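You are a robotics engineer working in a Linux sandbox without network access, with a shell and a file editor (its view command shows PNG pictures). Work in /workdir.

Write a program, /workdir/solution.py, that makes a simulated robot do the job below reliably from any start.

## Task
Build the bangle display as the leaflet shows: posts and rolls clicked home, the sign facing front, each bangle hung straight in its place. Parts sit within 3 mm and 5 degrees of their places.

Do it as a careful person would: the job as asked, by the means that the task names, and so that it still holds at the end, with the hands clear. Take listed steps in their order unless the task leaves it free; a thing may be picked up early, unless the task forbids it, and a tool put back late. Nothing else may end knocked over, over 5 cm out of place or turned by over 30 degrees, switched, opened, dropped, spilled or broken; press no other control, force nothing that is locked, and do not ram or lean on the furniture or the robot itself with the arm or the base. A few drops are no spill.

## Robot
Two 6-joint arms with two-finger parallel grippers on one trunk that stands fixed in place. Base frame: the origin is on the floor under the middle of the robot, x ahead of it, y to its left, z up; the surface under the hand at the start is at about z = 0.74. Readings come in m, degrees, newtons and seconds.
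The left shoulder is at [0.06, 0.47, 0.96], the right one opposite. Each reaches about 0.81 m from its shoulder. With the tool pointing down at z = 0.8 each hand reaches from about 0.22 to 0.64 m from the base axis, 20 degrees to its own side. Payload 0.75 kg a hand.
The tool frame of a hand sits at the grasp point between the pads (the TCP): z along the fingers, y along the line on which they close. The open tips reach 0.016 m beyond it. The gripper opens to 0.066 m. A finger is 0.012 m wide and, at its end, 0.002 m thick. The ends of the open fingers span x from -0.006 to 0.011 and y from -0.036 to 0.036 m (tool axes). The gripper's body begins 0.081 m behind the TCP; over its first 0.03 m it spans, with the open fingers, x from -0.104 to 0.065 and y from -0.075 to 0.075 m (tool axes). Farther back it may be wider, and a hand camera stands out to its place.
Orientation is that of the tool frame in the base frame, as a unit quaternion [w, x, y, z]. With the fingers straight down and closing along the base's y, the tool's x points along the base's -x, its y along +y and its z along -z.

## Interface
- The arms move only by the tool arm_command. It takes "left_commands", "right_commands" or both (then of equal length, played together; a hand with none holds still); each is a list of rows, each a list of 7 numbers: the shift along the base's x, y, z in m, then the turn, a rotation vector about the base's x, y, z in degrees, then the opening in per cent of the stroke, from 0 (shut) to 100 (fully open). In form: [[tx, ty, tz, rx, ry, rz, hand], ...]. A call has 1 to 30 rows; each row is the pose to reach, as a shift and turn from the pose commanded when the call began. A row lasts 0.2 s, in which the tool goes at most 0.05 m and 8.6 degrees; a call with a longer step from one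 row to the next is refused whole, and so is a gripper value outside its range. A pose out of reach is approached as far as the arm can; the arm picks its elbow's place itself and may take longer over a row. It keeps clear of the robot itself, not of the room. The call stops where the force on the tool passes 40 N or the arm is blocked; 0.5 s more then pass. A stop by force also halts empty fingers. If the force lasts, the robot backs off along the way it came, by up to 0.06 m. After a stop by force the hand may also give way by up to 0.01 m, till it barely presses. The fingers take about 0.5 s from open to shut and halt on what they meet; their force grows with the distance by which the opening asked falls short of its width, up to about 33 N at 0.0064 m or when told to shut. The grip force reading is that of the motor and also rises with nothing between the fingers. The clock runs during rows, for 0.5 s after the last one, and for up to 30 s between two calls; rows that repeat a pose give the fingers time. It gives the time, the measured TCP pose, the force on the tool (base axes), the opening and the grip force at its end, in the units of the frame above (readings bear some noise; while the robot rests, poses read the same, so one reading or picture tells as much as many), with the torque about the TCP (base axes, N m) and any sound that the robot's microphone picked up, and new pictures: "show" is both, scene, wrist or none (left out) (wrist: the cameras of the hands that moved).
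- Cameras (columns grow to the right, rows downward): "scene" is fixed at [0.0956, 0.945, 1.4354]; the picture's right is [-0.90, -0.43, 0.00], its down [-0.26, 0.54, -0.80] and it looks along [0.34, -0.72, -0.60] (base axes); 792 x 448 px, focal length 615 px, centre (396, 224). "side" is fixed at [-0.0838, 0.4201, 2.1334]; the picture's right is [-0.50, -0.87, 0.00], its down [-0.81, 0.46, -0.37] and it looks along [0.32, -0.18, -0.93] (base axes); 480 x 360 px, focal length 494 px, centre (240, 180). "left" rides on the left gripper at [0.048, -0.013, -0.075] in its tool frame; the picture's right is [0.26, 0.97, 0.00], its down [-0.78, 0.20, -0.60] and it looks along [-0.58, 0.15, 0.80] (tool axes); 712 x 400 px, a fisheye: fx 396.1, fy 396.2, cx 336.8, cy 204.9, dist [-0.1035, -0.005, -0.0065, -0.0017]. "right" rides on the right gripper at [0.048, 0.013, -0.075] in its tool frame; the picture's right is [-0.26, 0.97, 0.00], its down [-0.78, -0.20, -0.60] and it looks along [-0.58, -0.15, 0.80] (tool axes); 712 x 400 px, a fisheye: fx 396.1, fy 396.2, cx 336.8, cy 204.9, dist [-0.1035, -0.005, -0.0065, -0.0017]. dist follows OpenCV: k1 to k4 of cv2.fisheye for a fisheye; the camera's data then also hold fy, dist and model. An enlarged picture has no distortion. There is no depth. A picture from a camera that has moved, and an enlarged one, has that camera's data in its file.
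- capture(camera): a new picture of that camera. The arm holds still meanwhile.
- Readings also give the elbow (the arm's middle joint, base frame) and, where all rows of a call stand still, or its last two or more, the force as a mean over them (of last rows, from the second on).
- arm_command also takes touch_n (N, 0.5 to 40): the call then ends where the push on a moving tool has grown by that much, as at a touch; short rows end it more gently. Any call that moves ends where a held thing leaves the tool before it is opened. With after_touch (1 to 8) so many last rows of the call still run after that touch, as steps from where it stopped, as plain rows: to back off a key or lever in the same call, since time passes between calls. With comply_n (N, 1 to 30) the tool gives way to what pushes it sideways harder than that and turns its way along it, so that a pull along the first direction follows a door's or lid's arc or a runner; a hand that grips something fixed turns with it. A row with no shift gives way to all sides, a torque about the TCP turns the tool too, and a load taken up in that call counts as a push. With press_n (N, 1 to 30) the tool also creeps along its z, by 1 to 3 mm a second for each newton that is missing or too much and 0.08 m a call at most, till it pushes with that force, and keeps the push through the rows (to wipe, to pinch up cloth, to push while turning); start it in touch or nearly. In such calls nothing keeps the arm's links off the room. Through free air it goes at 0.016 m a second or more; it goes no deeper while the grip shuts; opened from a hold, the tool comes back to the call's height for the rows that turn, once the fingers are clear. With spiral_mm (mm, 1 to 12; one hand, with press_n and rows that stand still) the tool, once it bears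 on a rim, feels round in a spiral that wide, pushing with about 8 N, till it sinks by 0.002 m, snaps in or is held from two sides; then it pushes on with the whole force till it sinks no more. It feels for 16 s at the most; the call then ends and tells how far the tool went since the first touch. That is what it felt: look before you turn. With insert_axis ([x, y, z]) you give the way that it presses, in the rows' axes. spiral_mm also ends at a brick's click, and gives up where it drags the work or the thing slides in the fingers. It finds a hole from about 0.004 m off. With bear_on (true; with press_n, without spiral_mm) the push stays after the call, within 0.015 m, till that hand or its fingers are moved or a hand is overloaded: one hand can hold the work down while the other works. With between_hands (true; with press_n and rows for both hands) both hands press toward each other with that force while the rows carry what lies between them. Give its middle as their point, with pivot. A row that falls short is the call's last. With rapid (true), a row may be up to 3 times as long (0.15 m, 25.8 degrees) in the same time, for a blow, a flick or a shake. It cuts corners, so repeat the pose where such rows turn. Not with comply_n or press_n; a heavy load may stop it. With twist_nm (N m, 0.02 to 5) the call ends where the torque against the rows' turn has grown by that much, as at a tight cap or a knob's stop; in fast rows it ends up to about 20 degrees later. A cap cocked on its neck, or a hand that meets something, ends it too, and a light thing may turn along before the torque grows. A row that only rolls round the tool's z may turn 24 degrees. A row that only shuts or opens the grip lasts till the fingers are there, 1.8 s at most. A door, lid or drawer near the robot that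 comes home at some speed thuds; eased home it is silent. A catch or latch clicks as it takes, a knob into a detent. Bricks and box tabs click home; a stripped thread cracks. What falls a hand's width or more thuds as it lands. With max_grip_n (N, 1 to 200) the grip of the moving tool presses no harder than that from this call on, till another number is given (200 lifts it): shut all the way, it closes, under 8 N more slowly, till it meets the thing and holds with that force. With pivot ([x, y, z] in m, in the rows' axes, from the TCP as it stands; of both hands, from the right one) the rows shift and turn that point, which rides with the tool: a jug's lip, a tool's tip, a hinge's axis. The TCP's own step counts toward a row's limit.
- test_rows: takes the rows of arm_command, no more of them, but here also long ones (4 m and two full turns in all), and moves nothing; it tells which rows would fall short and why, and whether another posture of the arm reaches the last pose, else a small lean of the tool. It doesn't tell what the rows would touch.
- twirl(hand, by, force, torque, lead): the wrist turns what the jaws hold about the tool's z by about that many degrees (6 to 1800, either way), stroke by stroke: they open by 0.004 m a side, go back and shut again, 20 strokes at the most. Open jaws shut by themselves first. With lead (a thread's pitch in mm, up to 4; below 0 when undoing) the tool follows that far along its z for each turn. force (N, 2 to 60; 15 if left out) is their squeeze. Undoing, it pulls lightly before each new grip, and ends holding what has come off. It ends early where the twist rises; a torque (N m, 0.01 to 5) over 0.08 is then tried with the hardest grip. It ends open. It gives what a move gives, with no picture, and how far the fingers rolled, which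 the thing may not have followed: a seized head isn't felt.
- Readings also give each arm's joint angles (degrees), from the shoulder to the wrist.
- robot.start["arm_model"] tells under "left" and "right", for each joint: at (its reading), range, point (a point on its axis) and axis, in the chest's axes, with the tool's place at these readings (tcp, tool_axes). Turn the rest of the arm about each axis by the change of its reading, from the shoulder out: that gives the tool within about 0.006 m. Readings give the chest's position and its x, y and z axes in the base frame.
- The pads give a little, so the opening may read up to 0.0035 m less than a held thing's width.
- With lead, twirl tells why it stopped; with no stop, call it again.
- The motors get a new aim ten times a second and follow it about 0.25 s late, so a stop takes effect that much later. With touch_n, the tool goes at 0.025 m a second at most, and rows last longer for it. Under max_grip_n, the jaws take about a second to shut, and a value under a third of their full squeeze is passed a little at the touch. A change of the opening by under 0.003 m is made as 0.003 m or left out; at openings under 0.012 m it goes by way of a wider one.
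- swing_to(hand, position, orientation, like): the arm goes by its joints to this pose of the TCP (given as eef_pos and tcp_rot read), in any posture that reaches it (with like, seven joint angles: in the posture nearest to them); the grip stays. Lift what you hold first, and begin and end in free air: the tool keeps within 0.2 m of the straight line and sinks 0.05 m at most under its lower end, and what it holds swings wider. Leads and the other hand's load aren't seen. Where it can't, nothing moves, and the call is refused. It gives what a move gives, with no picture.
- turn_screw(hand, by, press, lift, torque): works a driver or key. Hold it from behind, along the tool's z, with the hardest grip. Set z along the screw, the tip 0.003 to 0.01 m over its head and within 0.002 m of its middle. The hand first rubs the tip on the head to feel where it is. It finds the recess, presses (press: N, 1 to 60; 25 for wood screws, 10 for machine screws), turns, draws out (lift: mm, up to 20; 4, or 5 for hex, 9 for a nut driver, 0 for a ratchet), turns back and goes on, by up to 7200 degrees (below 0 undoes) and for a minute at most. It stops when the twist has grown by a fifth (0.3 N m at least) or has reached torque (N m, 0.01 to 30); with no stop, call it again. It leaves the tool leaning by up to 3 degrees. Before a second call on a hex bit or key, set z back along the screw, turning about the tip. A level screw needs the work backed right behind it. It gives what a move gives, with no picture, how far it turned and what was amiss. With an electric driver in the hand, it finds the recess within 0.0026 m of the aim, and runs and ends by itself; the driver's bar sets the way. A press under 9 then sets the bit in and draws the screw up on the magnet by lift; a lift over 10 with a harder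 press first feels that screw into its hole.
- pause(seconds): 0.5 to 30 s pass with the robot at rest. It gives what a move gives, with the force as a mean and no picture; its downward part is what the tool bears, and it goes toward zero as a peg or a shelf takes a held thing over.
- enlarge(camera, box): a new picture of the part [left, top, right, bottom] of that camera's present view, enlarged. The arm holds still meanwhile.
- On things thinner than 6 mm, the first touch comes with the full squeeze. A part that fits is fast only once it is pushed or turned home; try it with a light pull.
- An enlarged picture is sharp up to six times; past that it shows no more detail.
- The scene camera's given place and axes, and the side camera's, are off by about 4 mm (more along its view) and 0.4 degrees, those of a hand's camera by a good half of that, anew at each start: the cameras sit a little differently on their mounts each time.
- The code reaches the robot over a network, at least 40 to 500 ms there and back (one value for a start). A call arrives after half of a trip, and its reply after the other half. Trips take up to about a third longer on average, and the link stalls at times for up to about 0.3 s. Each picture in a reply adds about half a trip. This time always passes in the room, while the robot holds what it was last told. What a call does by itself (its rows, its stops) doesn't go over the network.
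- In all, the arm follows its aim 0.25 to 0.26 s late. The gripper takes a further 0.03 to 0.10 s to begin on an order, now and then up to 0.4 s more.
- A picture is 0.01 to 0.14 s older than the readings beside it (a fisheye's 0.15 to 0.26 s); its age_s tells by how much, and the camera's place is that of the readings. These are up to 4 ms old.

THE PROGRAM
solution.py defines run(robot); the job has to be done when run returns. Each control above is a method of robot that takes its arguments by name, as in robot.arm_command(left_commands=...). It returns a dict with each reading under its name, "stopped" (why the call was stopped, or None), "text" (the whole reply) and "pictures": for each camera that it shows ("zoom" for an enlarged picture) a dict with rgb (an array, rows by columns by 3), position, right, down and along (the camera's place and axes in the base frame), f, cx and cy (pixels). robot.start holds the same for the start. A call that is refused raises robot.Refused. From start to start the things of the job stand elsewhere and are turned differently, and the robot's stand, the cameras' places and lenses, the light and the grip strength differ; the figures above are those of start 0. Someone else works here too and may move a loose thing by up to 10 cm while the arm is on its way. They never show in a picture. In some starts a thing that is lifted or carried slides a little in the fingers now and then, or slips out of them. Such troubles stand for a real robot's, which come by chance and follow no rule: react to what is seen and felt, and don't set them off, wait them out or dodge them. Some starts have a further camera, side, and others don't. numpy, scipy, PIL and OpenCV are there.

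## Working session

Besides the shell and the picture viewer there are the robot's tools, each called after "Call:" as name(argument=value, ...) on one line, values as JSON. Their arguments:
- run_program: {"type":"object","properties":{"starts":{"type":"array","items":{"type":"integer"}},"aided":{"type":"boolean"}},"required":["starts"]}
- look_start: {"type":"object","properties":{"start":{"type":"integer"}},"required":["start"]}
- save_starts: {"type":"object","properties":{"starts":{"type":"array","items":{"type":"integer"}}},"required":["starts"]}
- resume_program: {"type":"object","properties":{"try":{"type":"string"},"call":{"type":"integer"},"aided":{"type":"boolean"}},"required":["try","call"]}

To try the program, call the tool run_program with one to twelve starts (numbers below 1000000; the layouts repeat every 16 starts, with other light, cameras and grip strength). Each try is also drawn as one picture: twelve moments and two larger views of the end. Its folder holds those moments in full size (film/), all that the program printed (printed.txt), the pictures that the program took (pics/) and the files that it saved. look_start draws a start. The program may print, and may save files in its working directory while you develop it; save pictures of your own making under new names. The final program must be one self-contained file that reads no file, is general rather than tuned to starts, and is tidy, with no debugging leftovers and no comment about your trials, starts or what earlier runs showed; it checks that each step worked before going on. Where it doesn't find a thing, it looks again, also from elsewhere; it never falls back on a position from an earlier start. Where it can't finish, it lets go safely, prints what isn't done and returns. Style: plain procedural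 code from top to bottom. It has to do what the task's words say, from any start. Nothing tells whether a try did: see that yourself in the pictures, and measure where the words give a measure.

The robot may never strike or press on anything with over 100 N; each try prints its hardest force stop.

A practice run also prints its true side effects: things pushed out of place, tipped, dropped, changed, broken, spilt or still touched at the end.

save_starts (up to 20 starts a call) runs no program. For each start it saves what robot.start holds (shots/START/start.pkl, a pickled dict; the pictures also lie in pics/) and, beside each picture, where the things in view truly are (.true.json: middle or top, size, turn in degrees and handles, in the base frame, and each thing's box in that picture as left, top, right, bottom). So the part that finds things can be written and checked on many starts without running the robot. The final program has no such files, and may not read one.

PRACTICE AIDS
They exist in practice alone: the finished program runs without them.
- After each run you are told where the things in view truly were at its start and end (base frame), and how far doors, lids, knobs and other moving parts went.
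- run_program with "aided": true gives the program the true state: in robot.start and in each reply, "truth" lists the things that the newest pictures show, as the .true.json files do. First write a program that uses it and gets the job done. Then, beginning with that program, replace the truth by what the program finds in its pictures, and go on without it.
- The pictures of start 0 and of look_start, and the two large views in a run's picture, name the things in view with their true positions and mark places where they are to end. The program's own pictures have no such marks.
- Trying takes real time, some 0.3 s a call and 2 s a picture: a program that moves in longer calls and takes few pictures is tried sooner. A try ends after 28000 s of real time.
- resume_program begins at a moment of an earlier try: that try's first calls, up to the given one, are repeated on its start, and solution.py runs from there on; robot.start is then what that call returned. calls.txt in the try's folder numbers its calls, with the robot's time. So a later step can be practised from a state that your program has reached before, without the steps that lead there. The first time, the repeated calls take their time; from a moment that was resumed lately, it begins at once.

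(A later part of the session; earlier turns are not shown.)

```bash
cd /workdir && cat src/g_job.py; cat dev/hooks.py; cat dev/mk dev/ed.py dev/lg dev/res
```

```text
# ---------------------------------------------------------------- taking and passing parts

def close_on(robot, hand, name, grasp, width, doubt):
    """From the standoff: makes sure where the part is, goes in and grips it."""
    arm, other = ARM[hand], ARM[OTHER[hand]]
    share, T = refine_widely(name, [look(robot, hand)], PLACES[name], doubt)
    if share < 0.55:
        raise Setback(f"the {name} is not where it was")
    target = T @ grasp
    if other["held"]:
        seen = inverse(T) @ tool(OTHER[hand])
        if clearance(*hand_beads(grasp[None], width + 0.022), hand_things(seen, other["width"]))[0] < -0.002:
            other["grasp"] = seen
            raise Setback(f"the {name} has shifted in the fingers")
    glide(robot, hand, backed(target, 0.025), opening=width + 0.022)
    ease(robot, hand, target, target[:3, 2], 0.0014, 0.007)
    grip(robot, hand, 0)
    if not width - 0.005 < arm["width"] < width + 0.0025:
        raise Setback(f"the grip missed the {name}")
    arm.update(held=name, grasp=grasp)
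    other["held"] = None


def let_go(robot, hand):
    """Opens the fingers a little and draws them back."""
    arm = ARM[hand]
    arm["held"] = None
    grip(robot, hand, arm["width"] + 0.016)
    glide(robot, hand, backed(tool(hand), STANDOFF), 0.005)


def take_out(robot, hand, offsets):
    start = tool(hand)
    for offset in offsets:
        glide(robot, hand, moved(start, offset))


def pick(robot, name):
    hand, grasp, width, q = choose_pick(name)
    offsets = way_out(name)
    park(robot, OTHER[hand])
    go(robot, hand, q, OPEN)
    close_on(robot, hand, name, grasp, width, flat(0.003, 2 * DEG))
    take_out(robot, hand, offsets)


def pass_on(robot, name, grasp, width, ours, theirs):
    giver = holder_of(name)
    taker = OTHER[giver]
    park(robot, taker)
    go(robot, giver, ours)
    go(robot, taker, posture(taker, backed(PLACES[name] @ grasp, STANDOFF), theirs), OPEN)
    close_on(robot, taker, name, grasp, width, spread(0.003, 3 * DEG))
    let_go(robot, giver)
    park(robot, giver)


def set_down(robot, name):
    hand = holder_of(name)
    park(robot, OTHER[hand])
    T, q = choose_rest(name, hand)
    go(robot, hand, q)
    hover(robot, hand, T, 0.002, 0.008)
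    let_go(robot, hand)


# ---------------------------------------------------------------- putting parts in their places

def hover(robot, hand, T, within, short=0.0):
    """Brings the held part to a pose from above."""
    return ease(robot, hand, T, -Z, within, short, ARM[hand]["grasp"])


def bear(robot, hand, q, poses, forces, grasp):
    """Takes the part in that grasp along the poses, pressing it down with the forces."""
    path = [q]
    for T in poses:
        path.append(posture(hand, T @ grasp, path[-1]))
    forces = np.broadcast_to(forces, len(poses))
    pushes = [pressing(hand, p, T[:3, 3], -force * Z) for p, T, force in zip(path[1:], poses, forces)]
    play(robot, hand, [aim + push for aim, push in zip(led(hand, path)[1:], pushes + pushes[-1:])])
    return path[-1]


def press(robot, hand, q, T, grasp, most, snaps):
    """Presses down at a pose, harder and harder, until there are more snaps or the fingers slide; then eases off."""
    for force in np.arange(4, most + 1, 2):
        if STATE["snaps"] > snaps or (tool(hand) @ inverse(grasp))[2, 3] < T[2, 3] - 0.005:
            break
        bear(robot, hand, q, [T] * 2, [force - 1, force], grasp)
    bear(robot, hand, q, [T] * 3, [force / 2, force / 4, 0], grasp)


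def height_over_seat(name):
    return PLACES[name][2, 3] - seat(name)[2, 3]


def sight_in(robot, hand, name, T):
    """Holds the part at a pose against its seat, by what the other hand's camera sees."""
    for _ in range(4):
        hover(robot, hand, seat(name) @ T, 0.002)
        observe(robot, name, [OTHER[hand]], spread(0.003, 2.5 * DEG))
        metres, radians = apart(PLACES[name], seat(name) @ T)
        if radians > 45 * DEG:
            raise Setback(f"the {name} is held the wrong way round")
        if metres < 0.005 and radians < 3 * DEG:
            return


def slot_sign(robot, hand):
    """Leads the sign in by one corner: against the slot's back, then against its end, then upright and down."""
    side = 1 if (tool(hand)[:3, 2] @ seat("sign")[:3, 1]) < 0 else -1
    sight_in(robot, hand, "sign", leaning(side, -2.5, -4, 28, 6, 7))
    stages = [(-2.5, -4, 17, 6, 7), (-2.5, -4, 12, 6, 7), (1.5, -4, 11, 6, 7), (1.2, -4, 9, 0, 7), (0, 1.5, 8, 0, 6),
              (0, 0.5, 5, 0, 0), (0, 0, 0, 0, 0)]
    q, grasp = hover(robot, hand, seat("sign") @ leaning(side, *stages[0]), 0.0009), ARM[hand]["grasp"]
    poses = [seat("sign") @ leaning(side, *stage)
             for a, b in zip(stages, stages[1:]) for stage in np.linspace(a, b, 8)[1:]]
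    q = bear(robot, hand, q, poses, 2, grasp)
    q = wiggle(robot, hand, q, "sign", 0, 0.0025)
    bear(robot, hand, q, [seat("sign")] * 5, [4, 6, 6, 3, 0], grasp)


def wiggle(robot, hand, q, name, level, slack):
    """While the part stands more than the slack over that level, bears on it and feels round in a widening spiral."""
    for radius in np.array([0.7, 1.4, 2.1, 2.8, 3.5]) * MM:
        if height_over_seat(name) < level + slack:
            return q
        around = about(2, np.arange(10) * 36 * DEG) @ X
        poses = [seat(name) @ pose(about(2, 1.2 * DEG * y), (x * radius, y * radius, level)) for x, y, _ in around]
        q = bear(robot, hand, q, poses, 2, ARM[hand]["grasp"])
    if height_over_seat(name) > level + slack:
        raise Setback(f"the {name} does not go in")
    return q


def push_on(robot, hand, name):
    """Sets a post in its socket or a roll on its post, and presses it home."""
    depth, snaps = 0.014 if kind_of(name) == "post" else 0.010, STATE["snaps"]
    sight_in(robot, hand, name, shift(0, 0, depth + 0.012))
    q, grasp = hover(robot, hand, seat(name) @ shift(0, 0, depth + 0.003), 0.0008), ARM[hand]["grasp"]
    q = bear(robot, hand, q, [seat(name) @ shift(0, 0, z) for z in np.linspace(depth + 0.002, depth - 0.007, 7)], 1, grasp)
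    q = wiggle(robot, hand, q, name, depth - 0.007, 0.004)
    q = bear(robot, hand, q, [seat(name) @ shift(0, 0, z) for z in np.linspace(depth - 0.008, 0, 5)], 2, grasp)
    q = wiggle(robot, hand, q, name, 0, 0.0045)
    press(robot, hand, q, seat(name), grasp, 20, snaps)


def press_home(robot, name):
    """Presses a part that stands in its place home, with the shut fingertips on its top."""
    top, count, choices = shift(0, 0, corners_of(name)[:, 2].max()), 1500, []
    lean = RANDOM.uniform(-70, 70, count) * DEG
    R = about(2, RANDOM.uniform(0, 2 * np.pi, count)) @ about(1, np.pi + lean)
    tips = np.c_[np.where(R[:, 2, 0] < 0, FINGER[0, 2] - 1, FINGER[0, 1] + 1), 0 * lean, FINGER[0, 0] + 0 * lean] * MM
    grasps = top @ pose(R, -(R @ tips[..., None])[..., 0])
    for hand in SIDE:
        cost, q = lane_postures(hand, np.stack([moved(PLACES[name] @ grasps, z * Z) for z in (0.035, 0)], 1))
        live = np.flatnonzero(np.isfinite(cost))
        if len(live):
            cost[live] += 2 * lean[live] ** 2 + 9 * (arm_clearance(hand, q[live, 1], OPEN, room(name))[0] < 0.012)
        choices.append((cost.min(), hand, grasps[cost.argmin()], q[cost.argmin(), 0]))
    cost, hand, grasp, q = min(choices, key=score)
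    if cost > 9:
        raise Setback(f"no hand reaches the top of the {name}")
    park(robot, OTHER[hand])
    go(robot, hand, q, OPEN)
    picture = look(robot, hand)
    share, T = refine_widely(name, [picture], PLACES[name], spread(0.002, DEG))
    T, grasp = (T if share > 0.55 else PLACES[name]) @ top, inverse(top) @ grasp
    grip(robot, hand, 0)
    snaps = STATE["snaps"]
    q = ease(robot, hand, moved(T, 0.004 * Z), -Z, 0.0009, grasp=grasp)
    q = bear(robot, hand, q, [moved(T, z * Z) for z in np.linspace(0.003, -0.002, 4)], 1, grasp)
    press(robot, hand, q, moved(T, -0.002 * Z), grasp, 26, snaps)
    glide(robot, hand, moved(T, 0.035 * Z) @ grasp)
    park(robot, hand)


def hang(robot, hand, name):
    """Threads a bangle on its roll and lowers it till it all but rests there."""
    way = lead_in(name)
    sight_in(robot, hand, name, way[0])
    glide(robot, hand, seat(name) @ way[0] @ ARM[hand]["grasp"], 0.006)
    glide(robot, hand, seat(name) @ way[2] @ ARM[hand]["grasp"], 0.006)
    sight_in(robot, hand, name, shift(0, 0, 0.006))
    hover(robot, hand, seat(name), 0.0008, 0.004)


def put(robot, name):
    """Takes the held part to its place and lets it go; a grasp that will not do is changed, hand to hand or on the table."""
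    for changes in range(4):
        hand = holder_of(name)
        arm = ARM[hand]
        cost, turns, q = rate(hand, name, seat(name), arm["grasp"][None], np.array([arm["width"]]), True)
        if cost[0] < PASSING + 4 * changes + 2:
            break
        passing = choose_pass(name, hand)
        if passing:
            pass_on(robot, name, *passing)
        else:
            set_down(robot, name)
            locate(robot, name)
            pick(robot, name)
    else:
        raise Setback(f"the {name} cannot be brought to its place")
    arm["grasp"], STATE["lane"] = turns[0] @ arm["grasp"], q[0]
    park(robot, OTHER[hand])
    go(robot, hand, q[0, 0])
    if name == "sign":
        slot_sign(robot, hand)
    elif kind_of(name) == "bangle":
        hang(robot, hand, name)
    else:
        push_on(robot, hand, name)
    let_go(robot, hand)
    park(robot, hand)
    PLACES[name] = seat(name)


# ---------------------------------------------------------------- the job

def sits(name, metres, degrees):
    """Whether a part is that close to its seat."""
    T, S = PLACES[name], seat(name)
    if kind_of(name) == "bangle":
        gap = np.linalg.norm(T[:3, 3] - S[:3, 3]), np.arccos(min(abs(T[:3, 1] @ S[:3, 1]), 1))
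    else:
        gap = min((apart(T @ each, S) for each in likenesses(name)), key=lambda gap: gap[1])
    return gap[0] < metres and gap[1] < degrees * DEG


def is_home(name):
    """Whether as many fits have snapped as there are up to this part."""
    return name in FITS and STATE["snaps"] > FITS.index(name)


def press_all_home(robot, last):
    """Presses on the tops of the posts and rolls up to that one, as long as a snap is missing."""
    fits = FITS[:FITS.index(last) + 1]
    for name in fits[::-1]:
        if not is_home(last) and name not in [STEPS[each][0] for each in fits]:
            press_home(robot, name)
    if not is_home(last):
        raise Setback("a fit has not snapped home")


def build_in(robot, name):
    """Does whatever is left to do for a part, and checks how it sits."""
    limits = (0.006, 8) if name in FITS else (0.0022, 3.5)
    if not holder_of(name) and not is_home(name):
        locate(robot, name)
        if not sits(name, *limits):
            pick(robot, name)
    if holder_of(name):
        put(robot, name)
    if is_home(name):
        PLACES[name] = seat(name)
    observe(robot, name, SIDE, spread(0.002, 2 * DEG))
    if not sits(name, *limits):
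        raise Setback(f"the {name} sits badly")
    if name in FITS and not is_home(name):
        press_all_home(robot, name)
        observe(robot, name, SIDE, spread(0.002, 2 * DEG))
    BUILT.append(name)


def check_all(robot):
    """Looks once more at the parts that only rest in their places, and takes one that is off from those built."""
    press_all_home(robot, FITS[-1])
    for name in [name for name in STEPS if name not in FITS and name != BUILT[-1]]:
        BUILT.remove(name)
        STATE["part"] = name
        observe(robot, name, SIDE, spread(0.002, 2 * DEG))
        if not sits(name, 0.0026, 4.2):
            raise Setback(f"the {name} has shifted")
        BUILT.append(name)


def free_hands(robot, keep):
    """Takes both hands out into free air and parks the empty ones; a part is laid down unless it is to be kept."""
    for hand in sorted(SIDE, key=lambda hand: ARM[hand]["held"] is not None):
        arm = ARM[hand]
        name = arm["held"]
        things = room(name) + arm_things(OTHER[hand])
        cramped = min(arm_clearance(hand, arm["q"][None], arm["width"], things, name and (name, arm["grasp"]))) < 0.012
        try:
            if name and not is_home(name):
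                take_out(robot, hand, way_out(name) if cramped else [])
            elif cramped or name:
                let_go(robot, hand)
        except Setback as setback:
            print(f"Setback: {setback}.")
        if arm["held"] and not keep:
            set_down(robot, name)
        if not arm["held"]:
            park(robot, hand)


def begin(robot):
    for store in (ARM, PLACES, STATE):
        store.clear()
    BUILT[:] = ["plinth"]
    arm_doubt = np.repeat([1 * DEG, 3 * DEG, 0.008, 0.4 * DEG, 0.0025, 0.3 * DEG], 3)
    STATE.update(doubt=np.diag(np.r_[arm_doubt, arm_doubt, 0, 0, 0] ** 2), part=None, misses=0, snaps=0)
    for hand in SIDE:
        mount = inverse(read_tool(robot.start, hand)) @ camera_pose(robot.start["pictures"][hand])
        ARM[hand] = dict(offsets=np.zeros(6), base=pose(), mount=mount, trim=np.zeros(6), way=np.zeros(6),
                         opening=OPEN, held=None, grasp=None, adrift=True)
    note(robot.start)
    for hand, arm in ARM.items():
        arm["aim"] = arm["q"] - sag(hand, arm["q"])
        dress(robot.start["pictures"][hand], hand)


def build(robot, troubled):
    """Goes through the steps in their order; after a setback it frees the hands, looks round and tries again."""
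    for _ in range(25):
        try:
            if troubled:
                free_hands(robot, STATE["misses"] % 2 == 1)
                if not any(arm["held"] for arm in ARM.values()):
                    survey(robot)
            for name in STEPS:
                if name not in BUILT:
                    STATE.update(part=name, misses=STATE["misses"] * (STATE["part"] == name))
                    build_in(robot, name)
            check_all(robot)
            return
        except Setback as setback:
            print(f"Setback: {setback}.")
            STATE["misses"], troubled = STATE["misses"] + 1, True
            if STATE["misses"] > 9:
                return


def run(robot):
    begin(robot)
    build(robot, True)
    for _ in range(3):
        try:
            free_hands(robot, False)
            break
        except Setback as setback:
            print(f"Setback: {setback}.")
    undone = [name for name in STEPS if name not in BUILT]
    print("Not done: " + ", ".join(undone) + "." if undone else "The display is built.")


# ---- development hooks (not part of the final file)
import pickle, time, traceback, functools, os, copy
np.set_printoptions(suppress=True, linewidth=220, precision=2)
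DEV = dict(n=0, log=[], t=0.0, truth={}, pic=0, fits=[], shots=[], depth=0)
def dlog(*a): DEV['log'].append(f"{DEV['n']:3d} " + ' ' * DEV['depth'] + ' '.join(map(str, a)))
def tw(A, B):
    t = twist_between(A, B); return f"{t[:3]*1e3}mm {t[3:]/DEG}deg"
class Spy:
    def __init__(s, robot): s.r = robot; s.start = robot.start; s.Refused = robot.Refused
    def __getattr__(s, name):
        def f(**kw):
            r = getattr(s.r, name)(**kw); DEV['n'] += 1
            for t in r.get('truth') or []: DEV['truth'][t['name']] = t
            if 'time_s' in r: DEV['t'] = r['time_s']; DEV['fits'].append((DEV['n'], name, kw, {k: v for k, v in r.items() if k not in ('pictures', 'text')}, {h: {k: copy.copy(v) for k, v in a.items()} for h, a in ARM.items()}))
            extra = [l for l in r['text'].split('\n') if not l.startswith(('left', 'right', 'time_s', 'chest', 'stops so')) and name not in ('capture', 'enlarge') and l.strip()]
            if extra or r.get('stopped'): dlog('   >>', name, (r.get('stopped') or '')[:110], [e for e in extra if not e.startswith('stopped')])
            return r
        return f
def wrap(name, after=None, before=None):
    f = globals()[name]
    @functools.wraps(f)
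    def g(*a, **k):
        if before: before(*a, **k)
        r = f(*a, **k)
        if after: after(r, *a, **k)
        return r
    globals()[name] = g
def section(name):
    f = globals()[name]
    def g(*a, **k):
        dlog(name, *[x for x in a if isinstance(x, str)], f"t={DEV['t']:.0f}"); DEV['depth'] += 1
        try: return f(*a, **k)
        except Setback as e:
            if not getattr(e, 'told', 0): dlog('SETBACK', e); e.told = 1
            raise
        finally: DEV['depth'] -= 1
    globals()[name] = g
def overlay(tag, pictures, group, others):
    ims = []
    for c in pictures:
        im = c['rgb'].copy(); im[c['free'] < .5] = im[c['free'] < .5] // 2 + 20
        for g, col in (([(SHAPES[n], PLACES[n]) for n in BUILT if n in PLACES], (0, 255, 255)), (group, (255, 0, 0))):
            f = edge_profiles(c, g, others + c['screens'] if g is group else group + c['screens'], 2) if g else None
            if f:
                for u in f[1]: cv2.circle(im, (int(round(u[0])), int(round(u[1]))), 1, col, -1)
        ims.append(cv2.copyMakeBorder(im, 0, 712 - im.shape[0], 0, 712 - im.shape[1], 0) if len(pictures) > 1 else im)
    DEV['pic'] += 1; fn = f"o{DEV['n']:03d}_{DEV['pic']:03d}_{tag.replace(' ', '_')}.jpg"
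    cv2.imwrite(fn, np.hstack(ims)[..., ::-1], [1, 85]); return fn
def a_refine(r, name, pictures, T, doubt):
    if DEV.get('quiet'): return
    dlog('refine', name, len(pictures), f'{r[0]:.2f}', tw(T, r[1]), overlay(name, pictures, [(SHAPES[name], r[1])], room(name))[:8])
def b_anchor(p): DEV['a'] = (camera(p['hand'], p['q']), PLACES['plinth'])
def a_sighting(r, *a): DEV['share'] = r[1]
def a_anchor(r, p):
    if DEV['share'] > 0 and (not r or np.linalg.norm(twist_between(DEV['a'][0], p['T'])[:3]) > .004 or DEV['share'] < .7): dlog('anchor', p['hand'], r, f"{DEV['share']:.2f}", tw(DEV['a'][0], p['T']), '' if r else overlay('anchor', [p], [], [])[:8])
def state(hand):
    a = ARM[hand]; n = a['held']
    return (f"part-seat {tw(seat(n), PLACES[n])} " if n else '') + f"F{a['force']} w{a['width']*1e3:.1f}"
def a_bear(r, robot, hand, q, poses, forces, grasp): dlog('bear', np.ravel(forces)[-1], len(poses), state(hand) if ARM[hand]['held'] else tw(poses[-1], tool(hand) @ inverse(grasp)) + state(hand))
def b_ease(*a, **k): DEV['e0'] = DEV['n']
def a_ease(r, robot, hand, T, way, within, short=0, grasp=pose()): dlog('ease', DEV['n'] - DEV['e0'], tw(T, tool(hand) @ inverse(grasp)), 'trim', ARM[hand]['trim'] / DEG)
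def a_grip(r, robot, hand, o): dlog('grip', hand, f'{o*1e3:.0f} -> {ARM[hand]["width"]*1e3:.1f}', DEV['fits'][-1][3][hand + '_grip_force']) if o < .06 else 0
def a_pick(r, name):
    T = PLACES[name] @ r[1]; dlog('choice', r[0], 'z', T[:3, 2], 'y', T[:3, 1], 'at', (r[1][:3, 3] * 1e3).round(), (r[3] / DEG).round())
def a_go(r, robot, hand, goal, opening=None):
    e = (ARM[hand]['q'] - goal) / DEG
    if abs(e).max() > 2.5: dlog('go off', hand, e, (goal / DEG).round())
def a_swing(r, robot, hand, q): dlog('swing', hand)
def a_observe(r, robot, name, *a):
    t = DEV['truth'].get({'sign': 'name sign'}.get(name, name))
    dlog('observed', name, tw(seat(name), PLACES[name]), 'truth', t and (t['centre'], t['yaw'], t['tilt']))
def a_survey(r, robot):
    for n, T in PLACES.items():
        if STATE['part'] not in (None, n): continue
        t = DEV['truth'].get({'sign': 'name sign', 'plinth': 'marble plinth'}.get(n, n)); c = carry(T, (corners_of(n).min(0) + corners_of(n).max(0)) / 2)
        dlog('found', n, (c * 1e3).round(), t and ((c - t['centre']) * 1e3).round())
    for h, a in ARM.items() if STATE['part'] is None else []: dlog(h, a['offsets'] / DEG, tw(pose(p=SHOULDER[h]), a['base'] @ pose(p=SHOULDER[h])))
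def slim(v): return {j: (w.astype(np.uint8) if j == 'free' else w) for j, w in v.items() if j not in ('lab', 'tone', 'layers', 'screens', 'rgb')} if isinstance(v, dict) and 'rgb' in v else v
def snapshot(*a, **k):
    import gzip
    pickle.dump((DEV['n'], ARM, PLACES, BUILT, {k: slim(v) for k, v in STATE.items()}), gzip.open(f"state{DEV['n']:03d}.pkl", 'wb', 1))
def restore(f):
    import gzip
    try: n, A, P, B, S = pickle.load(gzip.open(f))
    except OSError: n, A, P, B, S = pickle.load(open(f, 'rb'))
    DEV['n'] = n
    for d, e in ((ARM, A), (PLACES, P), (STATE, S)): d.clear(); d.update(e)
    BUILT[:] = B
    for k, v in dict(part=None, snaps=len(set(B) & set(FITS))).items(): STATE.setdefault(k, v)
    for v in STATE.values():
        if isinstance(v, dict) and 'free' in v: v['free'] = v['free'].astype(np.float32)
def a_look(r, robot, hand, points=None):
    import gzip
    pickle.dump((dict(slim(r), rgb=r['rgb']), ARM, PLACES, BUILT, {k: v for k, v in STATE.items() if not (isinstance(v, dict) and 'free' in v)}), gzip.open(f"look{DEV['n']:03d}.pkl", 'wb', 1)); DEV['last'] = r
def b_locate(robot, name): pass
def a_locate(r, robot, name):
    DEV['quiet'] = 0; T = PLACES[name]; t = DEV['truth'].get({'sign': 'name sign'}.get(name, name)); c = carry(T, (corners_of(name).min(0) + corners_of(name).max(0)) / 2)
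    dlog('located', name, (c * 1e3).round(), 'err', t and ((c - t['centre']) * 1e3).round(), 'z', T[:3, 2], overlay(name, [DEV['last']], [(SHAPES[name], T)], room(name))[:8])
wrap('look', a_look); wrap('locate', a_locate, b_locate)
wrap('refine_widely', a_refine); wrap('sighting', a_sighting); wrap('anchor', a_anchor, b_anchor); wrap('bear', a_bear)
wrap('ease', a_ease, b_ease); wrap('grip', a_grip); wrap('choose_pick', a_pick); wrap('go', a_go); wrap('swing', a_swing); wrap('observe', a_observe); wrap('survey', a_survey)
for _n in ('build_in', 'pick', 'put', 'pass_on', 'push_on', 'slot_sign', 'hang', 'free_hands', 'check_all', 'press_home'): wrap(_n, None, snapshot)
for _n in ('survey', 'build_in', 'locate', 'pick', 'pass_on', 'put', 'let_go', 'free_hands', 'press_home', 'set_down', 'check_all'):
    if _n in globals(): section(_n)
_run = run
def run(robot):
    t0 = time.time()
    try: (globals().get('experiment') or _run)(Spy(robot))
    except Exception: dlog(' | '.join(l.strip() for l in traceback.format_exc().split('\n') if (l.startswith('  File') and not l.endswith(' g')) or not l.startswith(' ')).replace('File "solution.py", line ', ''))
    finally:
        dlog(f"end t={DEV['t']:.0f} real {time.time()-t0:.0f} cpu {time.process_time():.0f}", BUILT); pickle.dump(DEV['fits'], open('replies.pkl', 'wb')); open('log.txt', 'w').write('\n'.join(DEV['log']) + '\n')
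#!/bin/bash
cd /workdir; cat src/*.py dev/hooks.py "$@" > solution.py; python3 -c "exec(open('solution.py').read())"
def sub(p,a,b,n=1):
    p=p if '/' in p else __import__('glob').glob(f'/workdir/src/{p}*')[0]
    s=open(p).read(); assert a in s,(p,a[:60]); open(p,'w').write(s.replace(a,b) if n==0 else s.replace(a,b,n))
def cut(p,a,b,new):
    p=p if '/' in p else __import__('glob').glob(f'/workdir/src/{p}*')[0]
    s=open(p).read(); i=s.index(a); j=s.index(b,i) if b else len(s); open(p,'w').write(s[:i]+new+s[j:])
#!/bin/bash
# dev/lg RUN_START FROM TO [grep -v pattern]
awk -v a=$2 -v b=$3 '$1>=a && $1<=b' /workdir/runs/$1*/log.txt | grep -Ev "${4:-zzzz}" | sed 's/  */ /g; s/\[ /[/g; s/ \]/]/g' | cut -c1-${W:-170}
#!/bin/bash
# dev/res RUN CALL 'python body'
cd /workdir
f=$(ls -d runs/$1*/state$(printf %03d $2).pkl)
printf "def experiment(robot):\n    restore('/workdir/$f')\n" > /tmp/exp.py
echo "$3" | sed 's/^/    /' >> /tmp/exp.py
dev/mk /tmp/exp.py; dirname $f
```

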